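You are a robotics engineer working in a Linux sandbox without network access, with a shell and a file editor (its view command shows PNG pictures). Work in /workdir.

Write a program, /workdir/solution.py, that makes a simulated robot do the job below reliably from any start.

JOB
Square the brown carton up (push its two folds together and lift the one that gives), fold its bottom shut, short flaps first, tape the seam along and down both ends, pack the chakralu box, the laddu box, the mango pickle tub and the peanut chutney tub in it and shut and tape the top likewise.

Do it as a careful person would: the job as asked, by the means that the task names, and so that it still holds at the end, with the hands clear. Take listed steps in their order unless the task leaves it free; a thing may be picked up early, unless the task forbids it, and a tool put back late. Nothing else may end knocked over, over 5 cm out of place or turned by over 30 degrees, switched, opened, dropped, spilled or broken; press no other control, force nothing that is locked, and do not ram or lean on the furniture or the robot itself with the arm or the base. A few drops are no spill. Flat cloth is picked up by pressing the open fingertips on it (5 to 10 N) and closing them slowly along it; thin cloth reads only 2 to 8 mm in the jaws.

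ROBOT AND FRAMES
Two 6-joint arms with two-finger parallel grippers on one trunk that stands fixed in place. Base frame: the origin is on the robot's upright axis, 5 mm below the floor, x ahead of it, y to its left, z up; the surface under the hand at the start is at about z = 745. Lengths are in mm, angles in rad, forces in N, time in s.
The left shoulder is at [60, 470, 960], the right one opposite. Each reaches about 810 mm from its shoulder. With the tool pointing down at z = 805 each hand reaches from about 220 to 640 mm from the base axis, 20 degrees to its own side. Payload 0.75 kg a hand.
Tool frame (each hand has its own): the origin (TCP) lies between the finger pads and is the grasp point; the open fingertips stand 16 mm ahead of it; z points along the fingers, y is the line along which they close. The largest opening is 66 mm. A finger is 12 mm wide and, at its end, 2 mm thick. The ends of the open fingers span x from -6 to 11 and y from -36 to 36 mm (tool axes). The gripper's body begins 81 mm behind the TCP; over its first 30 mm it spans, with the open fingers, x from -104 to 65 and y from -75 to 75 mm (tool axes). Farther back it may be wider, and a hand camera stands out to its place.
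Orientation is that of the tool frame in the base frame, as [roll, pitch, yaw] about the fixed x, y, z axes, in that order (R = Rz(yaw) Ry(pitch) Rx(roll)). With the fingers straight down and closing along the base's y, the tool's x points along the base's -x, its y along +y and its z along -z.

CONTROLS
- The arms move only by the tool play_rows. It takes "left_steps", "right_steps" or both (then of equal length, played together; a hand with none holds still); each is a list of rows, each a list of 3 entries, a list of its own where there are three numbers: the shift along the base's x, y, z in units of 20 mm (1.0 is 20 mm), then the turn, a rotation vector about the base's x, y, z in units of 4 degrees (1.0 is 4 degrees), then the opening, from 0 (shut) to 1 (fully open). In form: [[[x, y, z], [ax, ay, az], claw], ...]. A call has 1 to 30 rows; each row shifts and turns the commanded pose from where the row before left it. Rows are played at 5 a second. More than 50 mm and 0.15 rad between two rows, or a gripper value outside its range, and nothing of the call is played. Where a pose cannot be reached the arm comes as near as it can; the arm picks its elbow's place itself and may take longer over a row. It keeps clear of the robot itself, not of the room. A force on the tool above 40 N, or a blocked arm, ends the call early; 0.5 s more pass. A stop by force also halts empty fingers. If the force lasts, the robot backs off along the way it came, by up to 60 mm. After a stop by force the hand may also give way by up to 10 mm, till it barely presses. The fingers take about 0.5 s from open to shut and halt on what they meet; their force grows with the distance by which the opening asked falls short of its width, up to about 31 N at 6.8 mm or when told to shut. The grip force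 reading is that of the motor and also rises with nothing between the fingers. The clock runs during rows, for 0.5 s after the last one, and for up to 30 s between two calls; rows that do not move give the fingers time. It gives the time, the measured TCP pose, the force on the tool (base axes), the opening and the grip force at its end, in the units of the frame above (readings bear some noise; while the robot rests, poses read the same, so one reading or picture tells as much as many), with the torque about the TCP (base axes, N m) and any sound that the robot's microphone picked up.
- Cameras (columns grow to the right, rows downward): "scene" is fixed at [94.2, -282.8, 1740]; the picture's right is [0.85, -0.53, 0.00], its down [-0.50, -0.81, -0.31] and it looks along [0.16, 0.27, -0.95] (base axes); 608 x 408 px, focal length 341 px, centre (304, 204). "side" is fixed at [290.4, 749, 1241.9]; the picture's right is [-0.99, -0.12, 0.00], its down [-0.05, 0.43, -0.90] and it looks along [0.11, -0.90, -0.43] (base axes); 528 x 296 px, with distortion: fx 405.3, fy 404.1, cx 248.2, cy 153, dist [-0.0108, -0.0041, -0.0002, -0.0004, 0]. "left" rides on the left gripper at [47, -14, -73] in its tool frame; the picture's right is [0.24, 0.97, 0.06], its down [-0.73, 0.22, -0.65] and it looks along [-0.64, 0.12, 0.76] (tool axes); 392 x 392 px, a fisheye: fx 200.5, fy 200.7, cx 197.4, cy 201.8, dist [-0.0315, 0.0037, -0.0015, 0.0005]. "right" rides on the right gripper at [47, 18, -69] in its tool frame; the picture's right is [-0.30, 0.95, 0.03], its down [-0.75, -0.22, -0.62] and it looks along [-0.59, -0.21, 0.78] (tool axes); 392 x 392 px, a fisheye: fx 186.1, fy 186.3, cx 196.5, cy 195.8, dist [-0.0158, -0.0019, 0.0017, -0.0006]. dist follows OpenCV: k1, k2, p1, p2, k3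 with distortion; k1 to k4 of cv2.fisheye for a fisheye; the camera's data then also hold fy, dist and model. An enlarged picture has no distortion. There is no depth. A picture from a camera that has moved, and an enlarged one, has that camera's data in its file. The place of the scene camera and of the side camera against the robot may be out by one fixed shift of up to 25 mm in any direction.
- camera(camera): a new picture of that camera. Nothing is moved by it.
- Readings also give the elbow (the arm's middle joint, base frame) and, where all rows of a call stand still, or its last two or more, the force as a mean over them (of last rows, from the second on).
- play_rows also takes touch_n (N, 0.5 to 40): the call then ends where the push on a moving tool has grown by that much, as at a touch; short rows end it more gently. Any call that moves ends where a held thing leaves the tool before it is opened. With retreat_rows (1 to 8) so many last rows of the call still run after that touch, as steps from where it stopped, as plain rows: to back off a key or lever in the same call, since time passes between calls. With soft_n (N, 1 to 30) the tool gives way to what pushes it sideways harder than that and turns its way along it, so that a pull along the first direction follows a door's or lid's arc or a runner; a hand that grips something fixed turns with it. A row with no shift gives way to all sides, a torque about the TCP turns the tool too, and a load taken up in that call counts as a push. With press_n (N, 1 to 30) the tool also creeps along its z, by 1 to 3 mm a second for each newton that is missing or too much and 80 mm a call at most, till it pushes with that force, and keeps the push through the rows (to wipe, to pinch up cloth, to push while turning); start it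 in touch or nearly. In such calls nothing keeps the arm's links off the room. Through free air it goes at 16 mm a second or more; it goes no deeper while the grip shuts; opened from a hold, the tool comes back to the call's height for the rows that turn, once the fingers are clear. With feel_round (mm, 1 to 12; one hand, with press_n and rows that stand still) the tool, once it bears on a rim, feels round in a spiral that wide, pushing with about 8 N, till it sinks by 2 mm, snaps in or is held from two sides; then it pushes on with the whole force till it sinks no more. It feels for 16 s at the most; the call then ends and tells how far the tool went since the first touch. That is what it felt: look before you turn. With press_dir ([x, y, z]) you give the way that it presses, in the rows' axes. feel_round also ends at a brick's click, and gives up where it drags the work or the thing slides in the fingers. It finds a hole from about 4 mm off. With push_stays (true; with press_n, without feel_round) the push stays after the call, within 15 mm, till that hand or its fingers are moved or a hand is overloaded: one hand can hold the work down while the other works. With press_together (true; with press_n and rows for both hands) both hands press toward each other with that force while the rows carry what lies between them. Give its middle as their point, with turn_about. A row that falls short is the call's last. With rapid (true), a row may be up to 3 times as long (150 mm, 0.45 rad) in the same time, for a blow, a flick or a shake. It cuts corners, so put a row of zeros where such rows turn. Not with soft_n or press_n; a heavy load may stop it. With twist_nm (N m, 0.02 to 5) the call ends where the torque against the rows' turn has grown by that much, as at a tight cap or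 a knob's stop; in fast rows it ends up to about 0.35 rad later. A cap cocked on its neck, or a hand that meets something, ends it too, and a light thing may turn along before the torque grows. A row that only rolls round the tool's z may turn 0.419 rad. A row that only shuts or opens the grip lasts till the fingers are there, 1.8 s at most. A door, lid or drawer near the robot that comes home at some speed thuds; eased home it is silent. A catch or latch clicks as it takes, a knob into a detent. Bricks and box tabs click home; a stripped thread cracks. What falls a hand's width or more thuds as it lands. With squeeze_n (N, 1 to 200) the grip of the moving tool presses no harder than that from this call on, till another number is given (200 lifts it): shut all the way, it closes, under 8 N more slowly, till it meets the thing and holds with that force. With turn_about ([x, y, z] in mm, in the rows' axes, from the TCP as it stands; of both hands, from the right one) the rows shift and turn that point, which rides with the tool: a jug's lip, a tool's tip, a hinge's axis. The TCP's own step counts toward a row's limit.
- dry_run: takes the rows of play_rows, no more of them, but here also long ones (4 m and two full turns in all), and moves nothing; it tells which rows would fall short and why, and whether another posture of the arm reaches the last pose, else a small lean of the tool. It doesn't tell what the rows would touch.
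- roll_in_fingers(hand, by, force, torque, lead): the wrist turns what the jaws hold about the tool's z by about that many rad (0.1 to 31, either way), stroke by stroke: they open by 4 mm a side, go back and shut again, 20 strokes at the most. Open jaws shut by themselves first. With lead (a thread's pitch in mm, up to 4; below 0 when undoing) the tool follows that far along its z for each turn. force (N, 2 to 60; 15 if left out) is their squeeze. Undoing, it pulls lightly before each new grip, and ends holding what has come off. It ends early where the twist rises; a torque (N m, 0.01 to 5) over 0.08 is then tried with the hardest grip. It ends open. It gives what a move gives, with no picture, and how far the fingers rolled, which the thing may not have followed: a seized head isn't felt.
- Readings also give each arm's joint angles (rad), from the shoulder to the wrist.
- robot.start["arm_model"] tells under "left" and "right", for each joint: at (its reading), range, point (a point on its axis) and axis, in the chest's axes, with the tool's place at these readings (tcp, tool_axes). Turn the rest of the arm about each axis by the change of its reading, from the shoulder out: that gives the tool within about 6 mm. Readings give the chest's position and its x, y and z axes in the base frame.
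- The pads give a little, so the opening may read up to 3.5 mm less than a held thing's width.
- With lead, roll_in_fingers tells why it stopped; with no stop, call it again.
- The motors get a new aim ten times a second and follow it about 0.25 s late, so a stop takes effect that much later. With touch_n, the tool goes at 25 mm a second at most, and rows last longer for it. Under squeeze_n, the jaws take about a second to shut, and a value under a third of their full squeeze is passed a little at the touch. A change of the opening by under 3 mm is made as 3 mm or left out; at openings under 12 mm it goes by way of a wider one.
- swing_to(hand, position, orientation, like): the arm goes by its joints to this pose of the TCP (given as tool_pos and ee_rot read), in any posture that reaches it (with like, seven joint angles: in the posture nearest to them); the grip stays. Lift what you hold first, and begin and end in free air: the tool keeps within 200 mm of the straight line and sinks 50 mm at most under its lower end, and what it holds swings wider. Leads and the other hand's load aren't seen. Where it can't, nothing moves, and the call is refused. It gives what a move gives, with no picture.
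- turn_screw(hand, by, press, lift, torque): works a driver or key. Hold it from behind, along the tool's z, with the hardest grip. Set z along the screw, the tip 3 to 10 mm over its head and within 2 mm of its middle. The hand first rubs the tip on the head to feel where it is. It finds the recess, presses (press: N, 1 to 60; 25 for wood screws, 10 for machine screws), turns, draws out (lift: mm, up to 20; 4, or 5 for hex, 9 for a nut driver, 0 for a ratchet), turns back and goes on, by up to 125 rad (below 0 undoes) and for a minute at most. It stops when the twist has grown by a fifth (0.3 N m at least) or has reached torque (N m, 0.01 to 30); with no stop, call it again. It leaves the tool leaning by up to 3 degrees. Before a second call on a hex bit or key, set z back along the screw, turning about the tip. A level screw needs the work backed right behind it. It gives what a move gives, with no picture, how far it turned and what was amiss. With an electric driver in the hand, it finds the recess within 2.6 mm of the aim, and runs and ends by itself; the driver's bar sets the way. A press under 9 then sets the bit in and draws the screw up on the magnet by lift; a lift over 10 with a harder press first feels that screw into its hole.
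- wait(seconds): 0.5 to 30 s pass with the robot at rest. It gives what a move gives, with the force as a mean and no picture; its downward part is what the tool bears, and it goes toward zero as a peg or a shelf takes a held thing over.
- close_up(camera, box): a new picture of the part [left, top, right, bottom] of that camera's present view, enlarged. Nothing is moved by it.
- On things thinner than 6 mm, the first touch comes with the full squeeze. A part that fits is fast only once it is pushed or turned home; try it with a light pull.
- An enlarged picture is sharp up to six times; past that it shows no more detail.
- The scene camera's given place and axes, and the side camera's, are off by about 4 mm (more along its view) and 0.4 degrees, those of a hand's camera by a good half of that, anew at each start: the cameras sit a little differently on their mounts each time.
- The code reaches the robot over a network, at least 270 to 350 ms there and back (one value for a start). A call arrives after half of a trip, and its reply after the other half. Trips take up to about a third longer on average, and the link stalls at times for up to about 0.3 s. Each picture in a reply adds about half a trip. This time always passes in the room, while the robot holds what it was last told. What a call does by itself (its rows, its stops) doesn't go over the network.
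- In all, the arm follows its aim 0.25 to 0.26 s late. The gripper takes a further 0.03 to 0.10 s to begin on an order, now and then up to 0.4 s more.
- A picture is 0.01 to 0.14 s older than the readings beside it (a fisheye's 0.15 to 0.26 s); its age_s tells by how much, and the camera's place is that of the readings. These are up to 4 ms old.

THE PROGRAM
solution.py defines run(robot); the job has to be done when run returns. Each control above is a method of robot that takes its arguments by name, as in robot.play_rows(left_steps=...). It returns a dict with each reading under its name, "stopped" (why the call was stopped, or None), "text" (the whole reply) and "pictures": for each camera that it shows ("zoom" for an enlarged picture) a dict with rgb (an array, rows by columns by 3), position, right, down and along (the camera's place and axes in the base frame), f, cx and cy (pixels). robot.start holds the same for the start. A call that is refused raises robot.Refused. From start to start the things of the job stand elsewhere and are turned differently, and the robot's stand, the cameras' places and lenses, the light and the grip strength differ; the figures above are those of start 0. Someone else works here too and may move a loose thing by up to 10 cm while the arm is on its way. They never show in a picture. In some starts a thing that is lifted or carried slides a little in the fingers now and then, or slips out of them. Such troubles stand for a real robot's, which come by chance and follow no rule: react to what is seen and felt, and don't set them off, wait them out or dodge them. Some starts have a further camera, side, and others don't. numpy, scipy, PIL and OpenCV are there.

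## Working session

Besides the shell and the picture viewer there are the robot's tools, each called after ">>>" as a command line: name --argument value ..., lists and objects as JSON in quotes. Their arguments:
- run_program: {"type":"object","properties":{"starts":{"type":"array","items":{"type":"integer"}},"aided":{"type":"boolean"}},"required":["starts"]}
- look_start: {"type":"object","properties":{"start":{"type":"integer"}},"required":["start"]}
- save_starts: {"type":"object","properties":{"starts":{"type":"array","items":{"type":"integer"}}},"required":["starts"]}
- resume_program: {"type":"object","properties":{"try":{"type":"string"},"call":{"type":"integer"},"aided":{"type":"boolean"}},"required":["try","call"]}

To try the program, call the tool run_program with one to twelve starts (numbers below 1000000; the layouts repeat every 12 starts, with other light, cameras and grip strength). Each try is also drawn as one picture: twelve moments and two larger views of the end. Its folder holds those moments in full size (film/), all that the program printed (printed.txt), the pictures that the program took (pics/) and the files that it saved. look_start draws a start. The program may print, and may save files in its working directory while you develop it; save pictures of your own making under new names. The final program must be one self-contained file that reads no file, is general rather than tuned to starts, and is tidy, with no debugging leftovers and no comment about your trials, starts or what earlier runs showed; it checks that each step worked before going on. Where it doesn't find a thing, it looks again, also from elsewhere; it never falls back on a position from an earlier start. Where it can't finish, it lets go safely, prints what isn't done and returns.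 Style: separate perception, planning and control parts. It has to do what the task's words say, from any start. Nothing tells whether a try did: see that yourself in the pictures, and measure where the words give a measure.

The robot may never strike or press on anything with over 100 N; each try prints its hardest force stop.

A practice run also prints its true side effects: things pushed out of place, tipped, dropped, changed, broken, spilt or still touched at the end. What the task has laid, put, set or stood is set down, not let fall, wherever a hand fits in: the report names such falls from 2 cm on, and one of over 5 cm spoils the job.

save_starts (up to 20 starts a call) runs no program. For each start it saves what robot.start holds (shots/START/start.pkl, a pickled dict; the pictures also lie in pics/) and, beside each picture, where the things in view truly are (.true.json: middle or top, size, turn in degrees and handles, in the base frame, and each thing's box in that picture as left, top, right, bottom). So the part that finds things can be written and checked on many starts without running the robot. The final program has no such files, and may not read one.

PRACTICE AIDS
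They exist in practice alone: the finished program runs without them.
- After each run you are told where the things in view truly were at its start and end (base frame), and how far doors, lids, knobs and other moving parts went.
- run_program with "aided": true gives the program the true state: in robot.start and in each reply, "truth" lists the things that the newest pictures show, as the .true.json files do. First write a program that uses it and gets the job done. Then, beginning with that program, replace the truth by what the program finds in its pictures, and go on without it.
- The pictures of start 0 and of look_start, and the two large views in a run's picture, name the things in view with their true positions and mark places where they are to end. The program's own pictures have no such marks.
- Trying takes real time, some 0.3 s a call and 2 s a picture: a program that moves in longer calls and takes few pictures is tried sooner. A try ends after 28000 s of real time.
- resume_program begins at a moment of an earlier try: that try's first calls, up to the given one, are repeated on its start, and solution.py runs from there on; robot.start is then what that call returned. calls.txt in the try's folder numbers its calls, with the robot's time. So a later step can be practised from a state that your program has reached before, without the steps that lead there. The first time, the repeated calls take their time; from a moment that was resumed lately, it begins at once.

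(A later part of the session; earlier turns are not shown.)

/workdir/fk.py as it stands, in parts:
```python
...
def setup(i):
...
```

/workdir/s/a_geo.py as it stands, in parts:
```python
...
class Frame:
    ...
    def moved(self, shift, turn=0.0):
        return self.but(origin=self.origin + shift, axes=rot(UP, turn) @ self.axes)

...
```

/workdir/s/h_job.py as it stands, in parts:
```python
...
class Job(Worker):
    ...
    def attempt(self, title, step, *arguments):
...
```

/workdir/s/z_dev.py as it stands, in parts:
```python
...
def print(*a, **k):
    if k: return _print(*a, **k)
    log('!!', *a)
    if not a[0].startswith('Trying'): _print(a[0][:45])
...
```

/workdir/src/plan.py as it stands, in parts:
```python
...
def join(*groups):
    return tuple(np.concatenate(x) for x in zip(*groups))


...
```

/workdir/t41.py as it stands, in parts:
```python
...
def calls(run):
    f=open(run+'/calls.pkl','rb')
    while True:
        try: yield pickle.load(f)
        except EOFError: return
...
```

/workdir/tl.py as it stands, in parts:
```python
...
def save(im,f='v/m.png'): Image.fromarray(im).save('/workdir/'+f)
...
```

View /tmp/a.png

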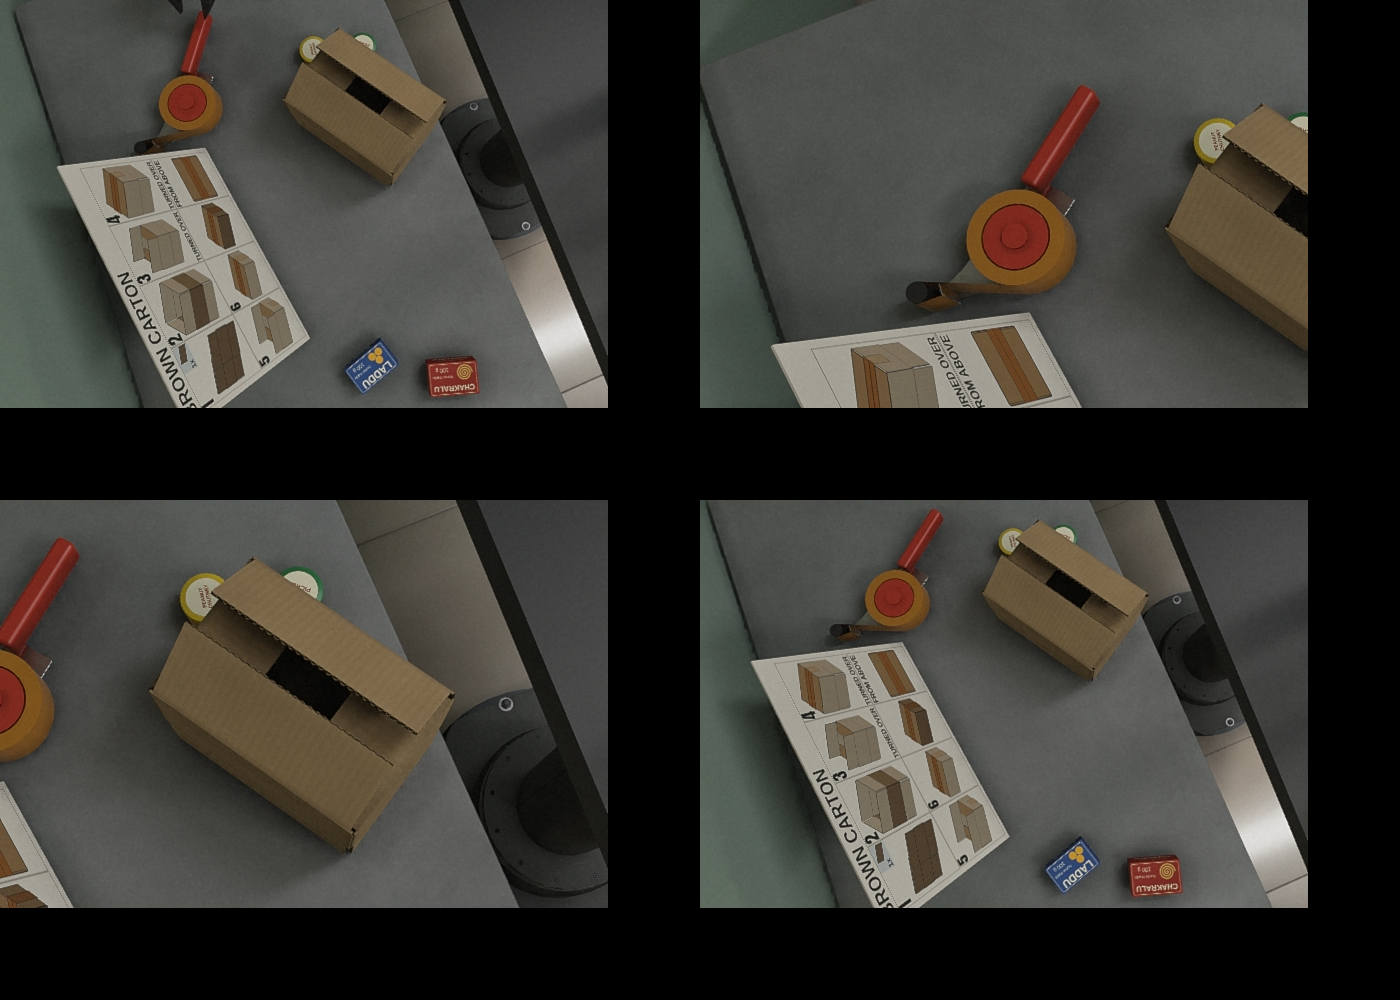

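```bash
cd /workdir && python3 fk.py 5 | tail; cat > fn.py <<'P'
# fn.py SEED LAYOUT..: stand-in in which every carry of the carton and every shift ends some mm and degrees off, and things are seen a little off
from fk import *
seed=int(sys.argv[1])
for i in [int(a) for a in sys.argv[2:] if a.isdigit()]:
    r,job=setup(i); rng=np.random.default_rng(seed*100+i); job.TRIES=2; t0=time.time(); E=job.eyes; f0=E.find; M=[]; sa=job.shift; ca=job.carry; N=[0]
    def find(name,*g):
        f0(name,*g)
        if job.gun_home is not None:
            k=(3.5,1.2) if name=='carton' and job.outcomes else (1.5,0.5)
            job.things[name]=job.things[name].moved(np.r_[rng.normal(0,k[0],2),0],rng.normal(0,k[1]))
        elif name!='carton': job.things[name]=job.things[name].moved(np.r_[rng.normal(0,4,2),0],rng.normal(0,1))
        return True
    E.find=find
    def shift(n,g): sa(n,g); M.append(n[:2])
    def carry(g): ca(g); N[0]+=1
    job.shift=shift; job.carry=carry
    while job.todo and job.attempt(*job.todo[0]): job.todo.pop(0)
    print('seed',seed,'layout',i,'FAILED' if job.todo else 'ok',*M,'carries',N[0],'%.0fs'%(time.time()-t0),flush=True)
P
cat both.sh; (for s in 1 2 3; do timeout 250 python3 fn.py $s 5; done) 2>&1 | cut -c1-250 > /tmp/n1.txt & (for s in 4 5 6; do timeout 250 python3 fn.py $s 5; done) 2>&1 | cut -c1-250 > /tmp/n2.txt; wait; cat /tmp/n1.txt /tmp/n2.txt
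```

```text
== layout 5
   shifted chakralu box [428. 282.] [428. 402.] 0 for square the carton up
   shifted tape gun [ 726. -307.] [ 700. -292.] -30 for tape the bottom
   tape the bottom ['over', 'reach'] r {'carton': 4} ease 0.35 [ 421. -110.] -58 0 3s
   shifted mango pickle tub [ 372. -268.] [ 372. -388.] 0 for tape the bottom
   shifted peanut chutney tub [ 465. -295.] [ 465. -385.] 0 for tape the bottom
   shifted chakralu box [428. 402.] [428. 402.] -15 for pack the chakralu box
   shifted tape gun [ 700. -292.] [ 726. -307.] 30 for put the tape gun back
    calls 656 robot time 2078 cpu 35
#!/bin/bash
(timeout 570 python3 $@ 0 1 2 3 4 5 > /tmp/a.txt 2>&1 & timeout 570 python3 $@ 6 7 8 9 10 11 > /tmp/b.txt 2>&1; wait); cat /tmp/a.txt /tmp/b.txt | cut -c1-200 | sed 's/np.float64//g'
seed 1 layout 5 ok ch ma ta pe ch ta carries 13 33s
seed 2 layout 5 ok ch ma ta pe ch ta carries 13 33s
seed 3 layout 5 ok ch ta ma pe ch ta carries 12 35s
seed 4 layout 5 ok ch ma ta pe ch ta carries 11 32s
seed 5 layout 5 ok ch ta ma pe ch ta ta carries 14 42s
seed 6 layout 5 ok ch ta ma pe ch ta carries 12 37s
```

```bash
cd /workdir && cat > t50.py <<'P'
# start 89's state before the carry to the taping station
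from fk import *
for dx,dy,dyaw in ((0,0,0),(2,6,-1),(4,10,-1.5)):
    r,job=setup(5); job.TRIES=1
    while not job.todo[0][0].startswith('tape'): assert job.attempt(*job.todo[0]); job.todo.pop(0)
    c=job.carton; job.things['carton']=c.moved((416+dx-c.origin[0],-125+dy-c.origin[1],0),-56+dyaw-c.yaw)
    print({n:t.origin[:2].round().tolist() for n,t in job.things.items()})
    sa=job.shift
    def shift(n,g):
        a=job.things[n]
        try: sa(n,g)
        except NoRoom as e: print('   no shift',n,e); raise
        print('   shifted',n,a.origin[:2].round(),job.things[n].origin[:2].round())
    job.shift=shift
    print(job.attempt(*job.todo[0]))
P
timeout 500 python3 t50.py 2>&1 | cut -c1-260 | tail -30
```

```text
{'leaflet': [707.0, 21.0], 'carton': [416.0, -125.0], 'tape gun': [726.0, -307.0], 'laddu box': [561.0, 305.0], 'mango pickle tub': [372.0, -268.0], 'peanut chutney tub': [465.0, -295.0], 'chakralu box': [428.0, 402.0]}
   shifted tape gun [ 726. -307.] [ 700. -292.]
   no shift mango pickle tub the right hand has no room or reach for shifting[({'carton': -5}, 0.35)]
Trying to tape the bottom: the right hand has no room or reach for clasping[({'mango': -2, 'peanut': -6}, 0.35)].
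False
{'leaflet': [707.0, 21.0], 'carton': [418.0, -119.0], 'tape gun': [726.0, -307.0], 'laddu box': [561.0, 305.0], 'mango pickle tub': [372.0, -268.0], 'peanut chutney tub': [465.0, -295.0], 'chakralu box': [428.0, 402.0]}
   shifted tape gun [ 726. -307.] [ 700. -292.]
   no shift mango pickle tub the right hand has no room or reach for shifting[({'carton': 5}, np.float64(0.2))]
Trying to tape the bottom: the right hand has no room or reach for clasping[({'mango': -2, 'peanut': -6}, 0.35)].
False
{'leaflet': [707.0, 21.0], 'carton': [420.0, -115.0], 'tape gun': [726.0, -307.0], 'laddu box': [561.0, 305.0], 'mango pickle tub': [372.0, -268.0], 'peanut chutney tub': [465.0, -295.0], 'chakralu box': [428.0, 402.0]}
   shifted tape gun [ 726. -307.] [ 700. -292.]
   shifted mango pickle tub [ 372. -268.] [ 372. -388.]
   shifted peanut chutney tub [ 465. -295.] [ 465. -385.]
True
```

```bash
cd /workdir && python3 - <<'P'
import glob,os,json
L=[l.split() for l in open('runs/105_start93/calls.txt') if l[0].isdigit()]
P=[l for l in L if l[3] in('camera','close_up')]
fs=[f for f in sorted(glob.glob('runs/105_start93/pics/*.png'),key=lambda f:int(os.path.basename(f).split('_')[0])) if '/000_' not in f]
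print(len(P),len(fs))
print(' '.join('%s:%.0f:%s'%(p[0],float(p[1]),os.path.basename(f)[:-4]) for p,f in zip(P,fs) if 780<float(p[1])<2500))
P
ls runs/105_start93/film
```

```text
337 337
299:812:350_zoom 301:814:352_right 306:823:357_right 317:845:368_zoom 323:863:375_zoom 327:870:379_zoom 334:895:386_zoom 336:896:388_right 340:902:392_right 353:952:406_zoom 355:957:409_zoom 356:958:410_right 446:1170:503_zoom 447:1171:504_zoom 448:1171:505_zoom 449:1172:506_zoom 450:1172:507_zoom 451:1173:508_zoom 452:1173:509_zoom 453:1174:510_zoom 454:1174:511_zoom 455:1178:512_zoom 456:1179:513_zoom 461:1184:519_zoom 462:1184:520_zoom 463:1184:521_zoom 468:1198:526_zoom 472:1208:530_zoom 483:1244:542_zoom 487:1250:546_zoom 498:1285:557_zoom 502:1291:561_zoom 510:1316:570_zoom 512:1318:572_right 515:1321:575_right 528:1372:588_zoom 530:1377:590_zoom 531:1378:591_right 576:1518:638_zoom 577:1519:639_zoom 578:1520:640_zoom 582:1529:644_left 587:1545:650_right 594:1569:657_zoom 599:1585:662_zoom 611:1621:675_zoom 616:1634:680_zoom 629:1671:693_zoom 633:1679:697_zoom 644:1712:709_zoom 648:1718:713_zoom 655:1739:720_zoom 657:1741:722_left 661:1748:726_left 668:1765:733_zoom 676:1788:741_zoom 677:1788:742_zoom 680:1796:746_zoom 682:1798:748_left 685:1802:751_left 693:1824:759_zoom 701:1847:767_zoom 702:1848:768_zoom 708:1864:774_zoom 712:1873:778_zoom 718:1893:785_zoom 720:1895:787_right 724:1902:791_right 731:1921:798_zoom 738:1942:805_zoom 739:1943:806_zoom 742:1950:809_zoom 744:1951:811_right 747:1955:814_right 761:1981:828_zoom 762:1981:829_zoom 763:1982:830_zoom 767:1990:834_zoom 769:1992:836_right 773:1999:841_right 780:2016:848_zoom 788:2038:856_zoom 789:2039:857_zoom 790:2040:858_zoom 791:2040:859_zoom 792:2041:860_zoom 793:2041:861_zoom 794:2042:862_zoom 795:2042:863_zoom 796:2042:864_zoom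 797:2044:865_zoom 798:2044:866_zoom 802:2053:870_right 809:2069:877_right 817:2091:885_right 824:2107:893_right 834:2128:903_zoom 835:2129:904_zoom 836:2129:905_zoom 837:2130:906_zoom 838:2130:907_zoom 839:2130:908_zoom 840:2131:909_zoom 841:2131:910_zoom 842:2132:911_zoom 843:2132:912_zoom 844:2134:913_zoom 845:2134:914_zoom 848:2139:917_right 853:2152:922_right 858:2167:927_right 865:2183:934_right 875:2216:945_zoom 876:2216:946_zoom 877:2217:947_zoom 883:2233:953_zoom 884:2233:954_zoom 885:2234:955_zoom 886:2234:956_zoom 887:2235:957_zoom 888:2235:958_zoom 889:2237:959_zoom 890:2237:960_zoom 893:2242:963_right 898:2255:968_right 903:2270:973_right 910:2286:980_right 923:2326:993_zoom 930:2349:1001_zoom 931:2350:1002_zoom 932:2350:1003_zoom 934:2357:1005_zoom 935:2357:1006_zoom 936:2358:1007_zoom 937:2358:1008_zoom 938:2358:1009_zoom 939:2359:1010_zoom 940:2360:1011_zoom 945:2365:1016_zoom 946:2366:1017_zoom 947:2366:1018_zoom 948:2367:1019_zoom 949:2367:1020_zoom 950:2368:1021_zoom 951:2368:1022_zoom 952:2368:1023_zoom 953:2369:1024_zoom 954:2370:1025_zoom 960:2386:1031_zoom 965:2398:1036_zoom 976:2432:1047_zoom 980:2438:1051_zoom 991:2472:1063_zoom 995:2478:1067_zoom
00_0s.png
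01_71s.png
02_207s.png
03_420s.png
04_753s.png
05_1180s.png
06_1616s.png
07_2459s.png
08_2875s.png
09_3361s.png
10_4133s.png
11_4671s.png
```

```bash
cd /workdir && cat > mont.py <<'P'
# mont.py RUN cols name...: montage of the program's pictures -> /tmp/a.png
import sys
from PIL import Image, ImageDraw
run,cols,*names=sys.argv[1:]; cols=int(cols); w=1500//cols; h=w*408//608
W=Image.new('RGB',(w*cols,h*-(-len(names)//cols)))
for k,n in enumerate(names):
    i=Image.open(f'/workdir/runs/{run}/pics/{n}.png').convert('RGB'); s=min(w/i.width,h/i.height); i=i.resize((int(i.width*s),int(i.height*s))); ImageDraw.Draw(i).text((3,3),n,fill=(255,255,0)); W.paste(i,(w*(k%cols),h*(k//cols)))
W.save('/tmp/a.png')
P
python3 mont.py 105_start93 3 409_zoom 410_right 503_zoom 505_zoom 513_zoom 521_zoom 640_zoom 644_left 650_right; sed -n 356,462p runs/105_start93/calls.txt | awk '{printf "%s:%.0f:%s ", $1,$2,substr($4,1,2)} END{print ""}'
```

```text
356:958:ca 357:960:pl 358:962:pl 359:964:pl 360:966:pl 361:968:pl 362:970:pl 363:972:pl 364:974:pl 365:976:pl 366:981:pl 367:986:pl 368:991:pl 369:996:pl 370:1000:pl 371:1004:pl 372:1009:pl 373:1014:pl 374:1019:pl 375:1024:pl 376:1028:pl 377:1033:pl 378:1035:pl 379:1036:pl 380:1038:pl 381:1040:pl 382:1041:pl 383:1042:pl 384:1044:pl 385:1045:pl 386:1047:pl 387:1049:pl 388:1051:pl 389:1053:pl 390:1055:pl 391:1056:pl 392:1057:pl 393:1059:pl 394:1060:pl 395:1062:pl 396:1063:pl 397:1065:pl 398:1068:pl 399:1069:pl 400:1071:pl 401:1072:pl 402:1074:pl 403:1075:pl 404:1077:pl 405:1078:pl 406:1080:pl 407:1081:pl 408:1082:pl 409:1085:pl 410:1087:pl 411:1089:pl 412:1090:pl 413:1092:pl 414:1093:pl 415:1094:pl 416:1096:pl 417:1097:pl 418:1099:pl 419:1100:pl 420:1103:pl 421:1105:pl 422:1106:pl 423:1108:pl 424:1109:pl 425:1111:pl 426:1112:pl 427:1114:pl 428:1115:pl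 429:1116:pl 430:1118:pl 431:1121:pl 432:1125:pl 433:1129:pl 434:1131:pl 435:1132:pl 436:1136:pl 437:1140:pl 438:1146:pl 439:1151:pl 440:1155:pl 441:1158:pl 442:1160:pl 443:1161:pl 444:1163:pl 445:1169:pl 446:1170:cl 447:1171:cl 448:1171:cl 449:1172:cl 450:1172:cl 451:1173:cl 452:1173:cl 453:1174:cl 454:1174:cl 455:1178:cl 456:1179:cl 457:1180:pl 458:1181:sw 459:1182:pl 460:1183:sw 461:1184:cl 462:1184:cl 
```

View /tmp/a.png

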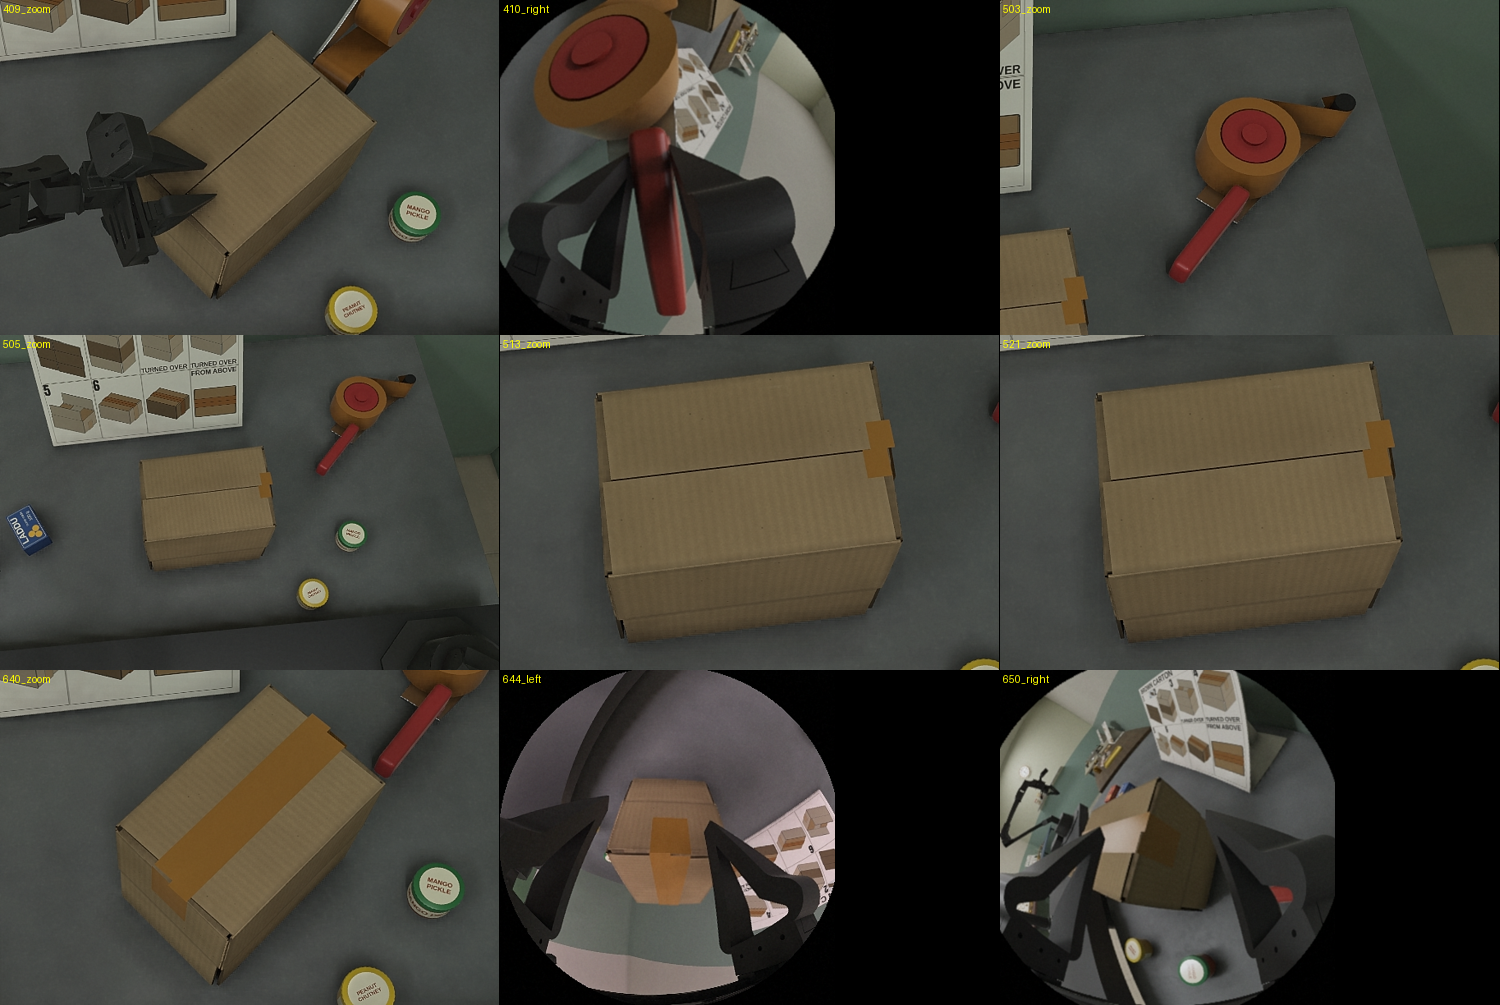

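```bash
cd /workdir && python3 mont.py 105_start93 4 828_zoom 848_zoom 856_zoom 857_zoom 870_right 877_right 885_right 893_right 945_zoom 947_zoom 980_right 993_zoom 1002_zoom 1003_zoom 1018_zoom 1019_zoom
```

```text
(no output)
```

View /tmp/a.png

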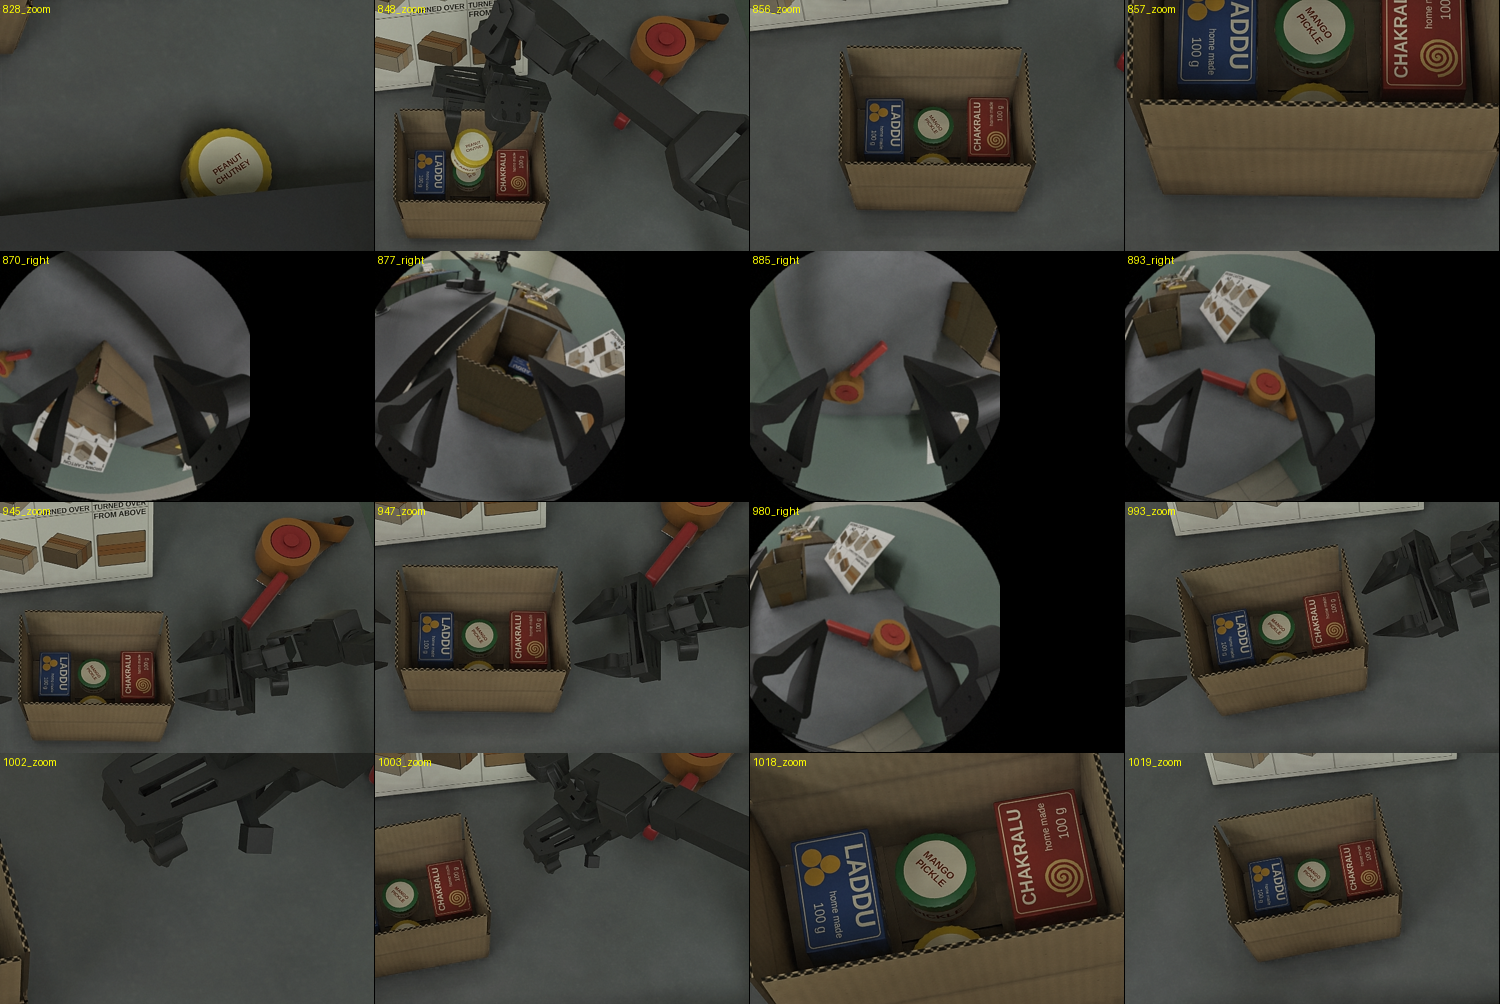

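```bash
cd /workdir && sed -n 1,200p s/b_models.py; grep -n "def free_slots" -A32 s/f_strokes.py
```

```text
# ======================================================================== models

LENGTH, WIDTH, CARD, FLAP, SLOT = 220.0, 150.0, 3.6, 76.0, 3.0
LONG_HINGE, SHORT_HINGE = 50.5, 46.5
END, SIDE = LENGTH / 2 + CARD, WIDTH / 2 + CARD
NEAR, RIGHT, FAR, LEFT = range(4)
OPENING, TABLE = 66.0, 745.0


class Pose(Frame):
    """A place of a tool with the opening of its jaws, from 0 to 1. Its push is a point of the tool and a force that acts there."""
    TIP = vec(2.5, 0, 16)

    def __init__(self, origin, axes, grip):
        super().__init__(origin, axes)
        self.grip, self.push = grip, None


class Thing(Frame):
    """Something on the table. Its shape is the part that has its colour; its grain is the size of that part's details.
    A search has to try turns of it in steps, over its period, and also paler shades, as a sheen or blurred print washes a colour out."""
    colour, shade, grain, step, period, spread = None, 1.0, 5.0, 5, 360, (6, 6, 4)
    RESTS, SHADES = [np.eye(3)], (1.0, 0.5)

    def shape(self):
        raise NotImplementedError

    def solid(self):
        return self.shape()

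    def is_told_by(self, marks):
        """Whether these marks of its outline are enough to tell how it lies."""
        return True

    def rested(self, table):
        return self.moved(UP * (table - self.solid().lowest()))

    def restings(self, table):
        """The ways in which it may come to rest where it is, the likeliest first."""
        rests = sorted(self.RESTS, key=lambda rest: -rest[2] @ self.axes[2])
        return [self.but(axes=rot(UP, self.yaw) @ rest).rested(table) for rest in rests]

    @property
    def lies_flat(self):
        return self.axes[2, 2] > 0.9

    def rim(self):
        """Points along its edges."""
        solid = self.solid()
        return solid.at(solid.marks(20))

    def shadings(self):
        return [self.but(shade=shade) for shade in self.SHADES]

    def turnings(self, span):
        count = round(min(span, self.period / 2) / self.step)
        return [self.moved(0, k * self.step) for k in range(-count, count + 1)]

    def varied(self, values):
        """The thing as a fit may change it, by as many values as its spread has."""
        return self.moved((*values[:2], 0), values[2])


class Carton(Thing):
    """Four walls with a flap at each end of each. Its x runs along the long walls, its z towards flaps[0].
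    The skew is the angle between the walls; a flap's angle is 0 in line with its wall and 90 when shut."""
    colour, grain, step, period, spread = 'brown', 6.0, 4, 180, (8, 8, 3, 1.5)
    FLAT, SHADES = 2.0, (1.0,)

    def __init__(self, origin, axes, skew):
        super().__init__(origin, axes)
        self.skew, self.flaps = skew, np.zeros((2, 4))

    def shape(self):
        """What is seen through the standing carton lies in its brown shadow, and counts as part of it."""
        walls = self.solid()
        floor = block((*self.origin[:2], walls.lowest() + 1), (LENGTH / 2 + 1, WIDTH / 2 + 1, 0.5), self.yaw)
        return walls if self.roll else Boxes([*walls, *floor])

    def solid(self):
        a, b = LENGTH * X, WIDTH * vec(cos(self.skew), sin(self.skew), 0)
        walls, flaps = [], ([], [])
        for k, (middle, edge) in enumerate(((-b, a), (a, b), (b, -a), (-a, -b))):
            size, hinge = (WIDTH, SHORT_HINGE) if k % 2 else (LENGTH, LONG_HINGE)
            along = edge / size
            out = vec(along[1], -along[0], 0)
            middle = (middle + out * CARD) / 2
            walls.append((middle, np.array([along, UP, out]).T, (size / 2, hinge, CARD / 2)))
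            for end, up in enumerate((UP, -UP)):
                s, c = sin(self.flaps[end, k]), cos(self.flaps[end, k])
                axes = np.array([along, up * c - out * s, up * s + out * c]).T
                flaps[end].append((middle + hinge * up + axes[:, 1] * FLAP / 2, axes, (size / 2 - SLOT, FLAP / 2, CARD / 2)))
        return Boxes(flaps[0] + walls + flaps[1]).placed(self)

    @property
    def roll(self):
        """The turn about its length: 0 with flaps[0] on top, 90 with them towards the robot."""
        return round(math.degrees(math.atan2(self.axes[2, 1], self.axes[2, 2])))

    def varied(self, values):
        return super().varied(values).but(skew=self.skew + values[3] * (self.skew > self.FLAT)).rested(self.solid().lowest())

    def encloses(self, thing):
        return isinstance(thing, Good) and not self.roll and (np.abs(self.local(thing.origin)[:2]) < (END, SIDE)).all()

    def flipped(self):
        """The same carton, told from its other end."""
        return self.but(axes=self.axes @ rot(X, 180), skew=180 - self.skew, flaps=self.flaps[::-1][:, [FAR, RIGHT, NEAR, LEFT]])

    def folded(self, which, angles):
        flaps = self.flaps.copy()
        flaps[0, which] = angles
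        return self.but(flaps=flaps)


class Good(Thing):
    """A box, whose x runs along its length, or a tub, which is known by its coloured lid."""
    MASS, WEIGHT, SQUEEZE = vec(0, 0, 0), 1.2, 10
    step, spread = 9, (5, 5, 5, 0.02)

    def __init__(self, colour, size):
        super().__init__(np.zeros(3), np.eye(3))
        self.colour, self.size, self.is_tub = colour, vec(*size), size[0] == size[1]
        self.grain, self.period = (3.0, 0) if self.is_tub else (4.0, 180)

    def fills(self, opening):
        """Whether shut jaws that read this opening hold it."""
        return -10 < opening - self.size[1] < 7

    def shape(self):
        if self.is_tub:
            return Boxes(cylinder(UP * (self.size[2] / 2 - 5), self.size[0] / 2, 5)).placed(self)
        return self.solid()

    def solid(self):
        half = self.size / 2
        return Boxes(cylinder(np.zeros(3), half[0], half[2], 4) if self.is_tub else block(np.zeros(3), half)).placed(self)

    def balls(self):
        return np.array([(*self.point(X * end * (self.size[0] - self.size[1]) / 2), 34) for end in (-1, 1)])

    def varied(self, values):
        x, y, turn, growth = values
        return self.moved((x, y, growth * self.size[2] / 2), 0 if self.is_tub else turn).but(size=self.size * (1 + growth))


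GOODS = {'chakralu box': Good('red', (86, 55.5, 38.5)), 'laddu box': Good('blue', (81, 53, 36.5)),
         'mango pickle tub': Good('green', (54.5, 54.5, 39)), 'peanut chutney tub': Good('yellow', (54.5, 54.5, 39))}


class Gun(Thing):
    """The tape gun. Its x points to its nose, its z up as it lies. After a slip it may rest on its back, nose, roller or face."""
    colour = 'warm'
    RESTS = [np.eye(3), rot(Y, -21.5) @ rot(X, -90), rot(Y, 49) @ rot(X, -90), rot(Y, -7) @ rot(X, 90), rot(X, 180)]
    ROLLER, ROLL, MASS = vec(141.5, -50.5, 2), vec(36, 10, 1), vec(20, 0, -3)
    ROLLER_RADIUS, WEIGHT, SQUEEZE = 12.0, 2.5, 200
    HANDLE, TAPE = block((-88, -17, 0), (64, 9.8, 14)), block((109, -14, 1), (55, 0.5, 24), -62.4)

    @staticmethod
    def fills(opening):
        return opening > 11

    def shape(self):
        tape = self.TAPE if abs(self.axes[2, 2]) < 0.5 else []  # seen edge-on while the gun lies
        return Boxes(self.HANDLE + tape + cylinder(self.ROLL, 53.6, 25, 12)).placed(self)

    def solid(self):
        return Boxes(self.HANDLE + cylinder(self.ROLL, 54, 29, 4) + block((118, -36, 0), (42, 18, 29), -32)).placed(self)

    def is_told_by(self, marks):
        """Its round roll alone does not tell which way it points."""
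        return (marks[:, 0] == 0).sum() >= 14

    def balls(self):
        handle = [(x, -17, 0, 19) for x in (-140, -115, -90, -65, -40)]
        roll = [(*(self.ROLL + rot(UP, a) @ X * 28), 33) for a in range(0, 360, 60)]
        nose = [(x, y, z, r) for x, y, r in ((141.5, -50.5, 13), (122, -38, 16), (100, -26, 20)) for z in (-16, 0, 16)]
        balls = np.array(handle + roll + nose)
        return np.column_stack([self.point(balls[:, :3]), balls[:, 3]])

    def rested(self, table):
        rims = (self.ROLLER, self.ROLLER_RADIUS, 29), (self.ROLL, 54, 26), ((-143, -17, 0), 10, 14)
        feet = [(x + r * cos(a), y + r * sin(a), side * z) for (x, y, _), r, z in rims for a in range(0, 360, 20) for side in (-1, 1)]
        return self.moved(UP * (table - self.point(feet)[:, 2].min()))


class Leaflet(Thing):
    """The leaflet that leans behind the work. Its origin is the middle of its lower edge."""
    colour, grain, step, period = 'white', 7.0, 3, 54
    SHADES = 1.0, 0.6, 0.3

    def shape(self):
        axes = rot(X, 57)
        return Boxes([(axes @ vec(0, 148.5, 1), axes, (210, 148.5, 1))]).placed(self)


class Arm:
    """The kinematics of one arm, whose joints and base may stand a little off what is read."""
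    UPPER, CRANK, FORE, HAND, STRENGTH = 305.9, 0.1965, 300.0, 200.0, 10.7
    LOW = vec(-3.054, -1.815, 0.035, -3.054, -1.832, -3.054)
198:def free_slots(good, packed):
199-    """The places in the carton, as (column, row), where none of the packed goods lies. Boxes belong at the ends, tubs between them."""
200-    slots = [(column, row) for row in (1, -1) for column in (1, -1, 0)
201-             if all(other.solid().distance(slot_for(good, column, row)) > 0.3 * good.size[0] for other in packed)]
202-    return [slot for slot in slots if good.is_tub == (slot[0] == 0)] or slots
203-
204-
205-def putting_in(good, side, column, row):
206-    """To get to an end column, the fingers reach in under the short flap."""
207-    poses = []
208-    for share, u, v, z in ((0, 51, 20, 190), (0, 46, 20, 150), (0.3, 32, 3, 95), (0.8, 12, 0, 45), (1, 1, 0, 15), (1, 0, 0, 0)):
209-        axes = rot(Y, -18 * share * column if column else side * (10 * share - 14)) @ rot(UP, -90 * row)
210-        rest = CARD * (abs(column) - 0.5) - SHORT_HINGE + np.abs(axes[2]) @ good.size / 2
211-        middle = *(slot_for(good, column, row)[:2] - (column * u, row * v)), rest + z
212-        poses.append(Frame(middle, axes).outer(grasp_of(good, 90)).but(grip=0.0))
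213-    return {'ready': poses[:1], 'lower': poses}
```

```bash
cd /workdir && python3 mont.py 105_start93 3 858_zoom 865_zoom 866_zoom 1016_zoom 1017_zoom 1011_zoom; sed -n 1,196p s/c_vision.py
```

```text
# ==================================================================== perception

class View(Frame):
    """A picture, with its camera's place and lens, and with what is known to stand in its way."""
    HUES = {'brown': (30, 26, 0.2), 'warm': (14, 30, 0.44), 'red': (2, 20, 0.35),
            'blue': (222, 30, 0.25), 'green': (135, 45, 0.25), 'yellow': (49, 14, 0.42)}

    def __init__(self, picture, grey=1.0):
        left, _, right = np.linalg.svd(np.column_stack([picture['right'], picture['down'], picture['along']]))
        super().__init__(picture['position'], left @ right)
        self.rgb = np.float32(picture['rgb'] / grey)
        self.size = vec(*self.rgb.shape[1::-1])
        self.focal, self.centre = vec(picture['f'], picture.get('fy', picture['f'])), vec(picture['cx'], picture['cy'])
        self.fisheye = np.r_[picture['dist'][::-1], 1.0] if picture.get('model') == 'fisheye' else None
        self.balls, self.screens, self.maps = np.zeros((0, 4)), [], {}

    def project(self, points):
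        d = self.local(points)
        if self.fisheye is None:
            return d[..., :2] / np.maximum(d[..., 2:], 1e-3) * self.focal + self.centre
        angle = np.arctan2(np.hypot(d[..., :1], d[..., 1:2]), d[..., 2:])
        return unit(d[..., :2]) * angle * np.polyval(self.fisheye, angle ** 2) * self.focal + self.centre

    @staticmethod
    def sample(image, pixels):
        """The image's values at rows of pixels."""
        parts = np.array_split(np.float32(pixels - 0.5), 1 + len(pixels) // 30000)
        return np.concatenate([cv2.remap(image, part, None, cv2.INTER_LINEAR, borderMode=cv2.BORDER_REPLICATE) for part in parts])

    def sees(self, points):
        """Which of the points lie in the picture with nothing before them."""
        pixels, rays = self.project(points), points - self.origin
        seen = ((pixels > 4) & (pixels < self.size - 4)).all(-1) & (unit(rays) @ self.axes[:, 2] > 0.55)
        centres = self.balls[:, :3] - self.origin
        along = np.clip(unit(rays) @ centres.T, 0, np.linalg.norm(rays, axis=-1, keepdims=True))
        off = (centres ** 2).sum(1) - along * (2 * unit(rays) @ centres.T - along)
        seen &= (off > (self.balls[:, 3] + 4) ** 2)[:, np.linalg.norm(centres, axis=1) > self.balls[:, 3] + 10].all(-1)
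        for screen in self.screens:
            seen &= screen.hit(self.origin, rays) > 1
        return seen

    def grey(self, points):
        """The colour of the table: that of the bluer part of what is seen at these points."""
        colours = self.sample(self.rgb, self.project(points[None, self.sees(points)]))[0] + 1
        warmth = colours[:, 0] / colours[:, 2]
        return np.median(colours[warmth <= np.percentile(warmth, 40)], axis=0)

    def likeness(self, thing):
        """How surely each pixel has the thing's colour, from 0 to 1."""
        key = colour, shade = thing.colour, thing.shade
        if key not in self.maps:
            hue, saturation, value = cv2.split(cv2.cvtColor(cv2.GaussianBlur(self.rgb, (0, 0), 0.8), cv2.COLOR_RGB2HSV))
            if colour == 'white':
                like = np.clip((value * (1 - saturation) - 1) / (0.5 * shade) - 0.6, 0, 1)
            else:
                middle, span, least = self.HUES[colour]
                strength = saturation * value / (value + 0.05) - least * shade
                like = np.clip((span - np.abs(wrap(hue - middle))) / 8 + 0.5, 0, 1) * np.clip(strength / 0.16 + 0.5, 0, 1)
            self.maps[key] = cv2.morphologyEx(np.float32(like), cv2.MORPH_CLOSE, np.ones((5, 5)))
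        return self.maps[key]

    def outline(self, shape, marks):
        """Those of the marks that stand against the background, their places and the way out of the shape at each."""
        number, axis = marks[:, :2].astype(int).T
        points = shape.at(marks)
        out = unit(np.cross(points - self.origin, shape.axes[number, :, axis]))
        out *= np.sign(((points - shape.centres[number]) * out).sum(1))[:, None]
        for gap in (0.1, 3, 8):
            free = np.isinf(shape.hit(self.origin, points + out * gap - self.origin))
            marks, points, out = marks[free], points[free], out[free]
        return marks, points, out

    def edges(self, thing, marks, radius):
        """Seeks the thing's outline within so many pixels of where it should be."""
        shape = thing.shape()
        marks, points, out = self.outline(shape, marks)
        seen = self.sees(points) & self.sees(points - 7 * out)
        marks, points, out = marks[seen], points[seen], out[seen]
        pixels = self.project(points)
        if not seen.any():
            return Edges(marks, pixels, pixels, 0)
        along = unit(self.project(points + shape.axes[marks[:, 0].astype(int), :, marks[:, 1].astype(int)]) - pixels)
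        across = along[:, ::-1] * (-1, 1)
        across *= np.sign(((self.project(points + out) - pixels) * across).sum(1))[:, None]

        def profile(image, steps):
            line = pixels[:, None] + across[:, None] * steps[:, None]
            return sum(self.sample(image, line + k * along[:, None]) for k in (-1, 0, 1)) / 3

        steps = np.arange(-radius - 3.0, radius + 3.1)
        like = profile(self.likeness(thing), steps)
        fall = sum(like[:, 3 - k:len(steps) - 3 - k] - like[:, 3 + k:len(steps) - 3 + k] for k in (1, 2, 3)) / 3
        pixels = pixels + across * steps[3 + fall.argmax(1), None]
        for _ in range(2):
            colours = profile(self.rgb, np.linspace(-3, 3, 13))
            tint = colours - colours.mean(-1, keepdims=True)
            tint -= tint[:, -2:].mean(1, keepdims=True)
            inside = tint[:, :2].mean(1, keepdims=True)
            share = np.clip((tint * inside).sum(-1) / ((inside ** 2).sum(-1) + 1e-6), 0, 1)
            pixels = pixels + across * np.clip((share.mean(1, keepdims=True) - 0.5) * 6.5, -1, 1)
        found = fall.max(1) > 0.35
        return Edges(marks[found], pixels[found], across[found], len(found))

    def misfit(self, shape, edges):
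        """How many pixels the shape's outline lies outside each edge that was found for it."""
        return ((self.project(shape.at(edges.marks)) - edges.pixels) * edges.across).sum(1)


Edges = collections.namedtuple('Edges', 'marks pixels across sought')


def search(view, guesses, reach):
    """Slides each of the guesses so far about the table, and gives the one with the most contrast along its outline."""
    like, grain = view.likeness(guesses[0]), guesses[0].grain
    count = int(reach / grain)
    grid = np.mgrid[-count:count + 1, -count:count + 1, :1].reshape(3, -1).T * grain
    grid = grid[np.linalg.norm(grid, axis=1) <= reach]
    for screen in view.screens:
        grid = grid[(screen.distance(guesses[0].origin + grid) > 10) | ~grid.any(1)]
    best = -1.0, None
    for guess in guesses:
        shape = guess.shape()
        _, points, out = view.outline(shape, shape.marks(2.5 * grain))
        inside, outside = points - 0.9 * grain * out, points + 0.9 * grain * out
        shifts = grid
        for stride, keep in ((1 + len(points) // 14, 400), (1, 1)):
            within, without = (view.sample(like, view.project(shifts[:, None] + ring[::stride])) for ring in (inside, outside))
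            contrast = (within * (1.2 - without)).mean(1)
            shifts = shifts[np.argsort(-contrast)[:keep]]
        if contrast.max() > best[0]:
            best = contrast.max(), guess.moved(shifts[0])
    return best[1]


def fit(build, spread, radii=(8, 4, 3)):
    """Finds the numbers for which build gives a thing and views of it that agree; spread is how large each may well be.
    Gives the numbers and, for each view, how many marks of the outline were found in their place and how many were sought."""
    spread, x = np.asarray(spread, float), np.zeros(len(spread))
    thing, views = build(x)
    marks = thing.shape().marks(thing.grain)
    for radius in radii:
        edges = [view.edges(thing, marks, radius) for view in views]

        def misfits(values):
            trial, seen_from = build(values * spread)
            shape = trial.shape()
            return [view.misfit(shape, found) for view, found in zip(seen_from, edges)]

        def residuals(values):
            misfit = np.concatenate(misfits(values)) * 5 / radius
            return np.r_[np.sign(misfit) * np.sqrt(np.log1p(misfit ** 2)), values]

        x = least_squares(residuals, x, method='lm', ftol=1e-4, max_nfev=12 * (len(x) + 1)).x
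        thing, views = build(x * spread)
    return x * spread, np.array([((np.abs(misfit) < 2).sum(), found.sought) for misfit, found in zip(misfits(x), edges)])


class Calibration:
    """How an arm and its camera truly stand against what is read: offsets of the joints, of the base and of the camera."""
    SPREAD = (0.4, 0.5, 0.5, 1.5, 1.5, 3.5) + (3, 3, 3, 0.25, 0.25) + (3, 3, 3, 0.25, 0.25, 0.25)

    def __init__(self, side, mount, values=(0,) * len(SPREAD)):
        self.mount, self.lens = mount, nudged(mount, values[11:])
        self.arm = Arm(side, values[:6], values[6:9], values[9:11])

    def camera(self, joints):
        return self.arm.tool(joints).outer(self.lens)


def nudged(frame, values):
    """The frame, shifted by the first three of the values and turned by the others."""
    return frame.but(origin=frame.origin + values[:3], axes=from_rotvec(np.radians(values[3:])) @ frame.axes)


def seen_from(view, camera):
    """A hand's view, with the camera and the fingers before it put elsewhere."""
    balls = np.column_stack([camera.point(view.local(view.balls[:, :3])), view.balls[:, 3]])
    return view.but(origin=camera.origin, axes=camera.axes, balls=balls)


def calibrate(carton, scene, shots):
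    """From views of the flat carton: its place, the scene camera's offsets and each arm's calibration.
    The shots are a list of (joint readings, view) for each calibration that is to be made."""
    spreads = [[15, 15, 15, 3], [15] * 3 + [0.4] * 3] + [Calibration.SPREAD] * len(shots)

    def unpack(x):
        place, offsets, *values = np.split(x, np.cumsum([len(spread) for spread in spreads[:-1]]))
        return carton.moved(place[:3], place[3]), offsets, [Calibration(old.arm.side, old.mount, own) for old, own in zip(shots, values)]

    def build(x):
        thing, offsets, arms = unpack(x)
        return thing, [nudged(scene, offsets)] + [seen_from(view, arm.camera(joints))
                                                  for arm, own in zip(arms, shots.values()) for joints, view in own]

    x, counts = fit(build, np.concatenate(spreads), radii=(35, 22, 12, 6, 3))
    return unpack(x), counts
```

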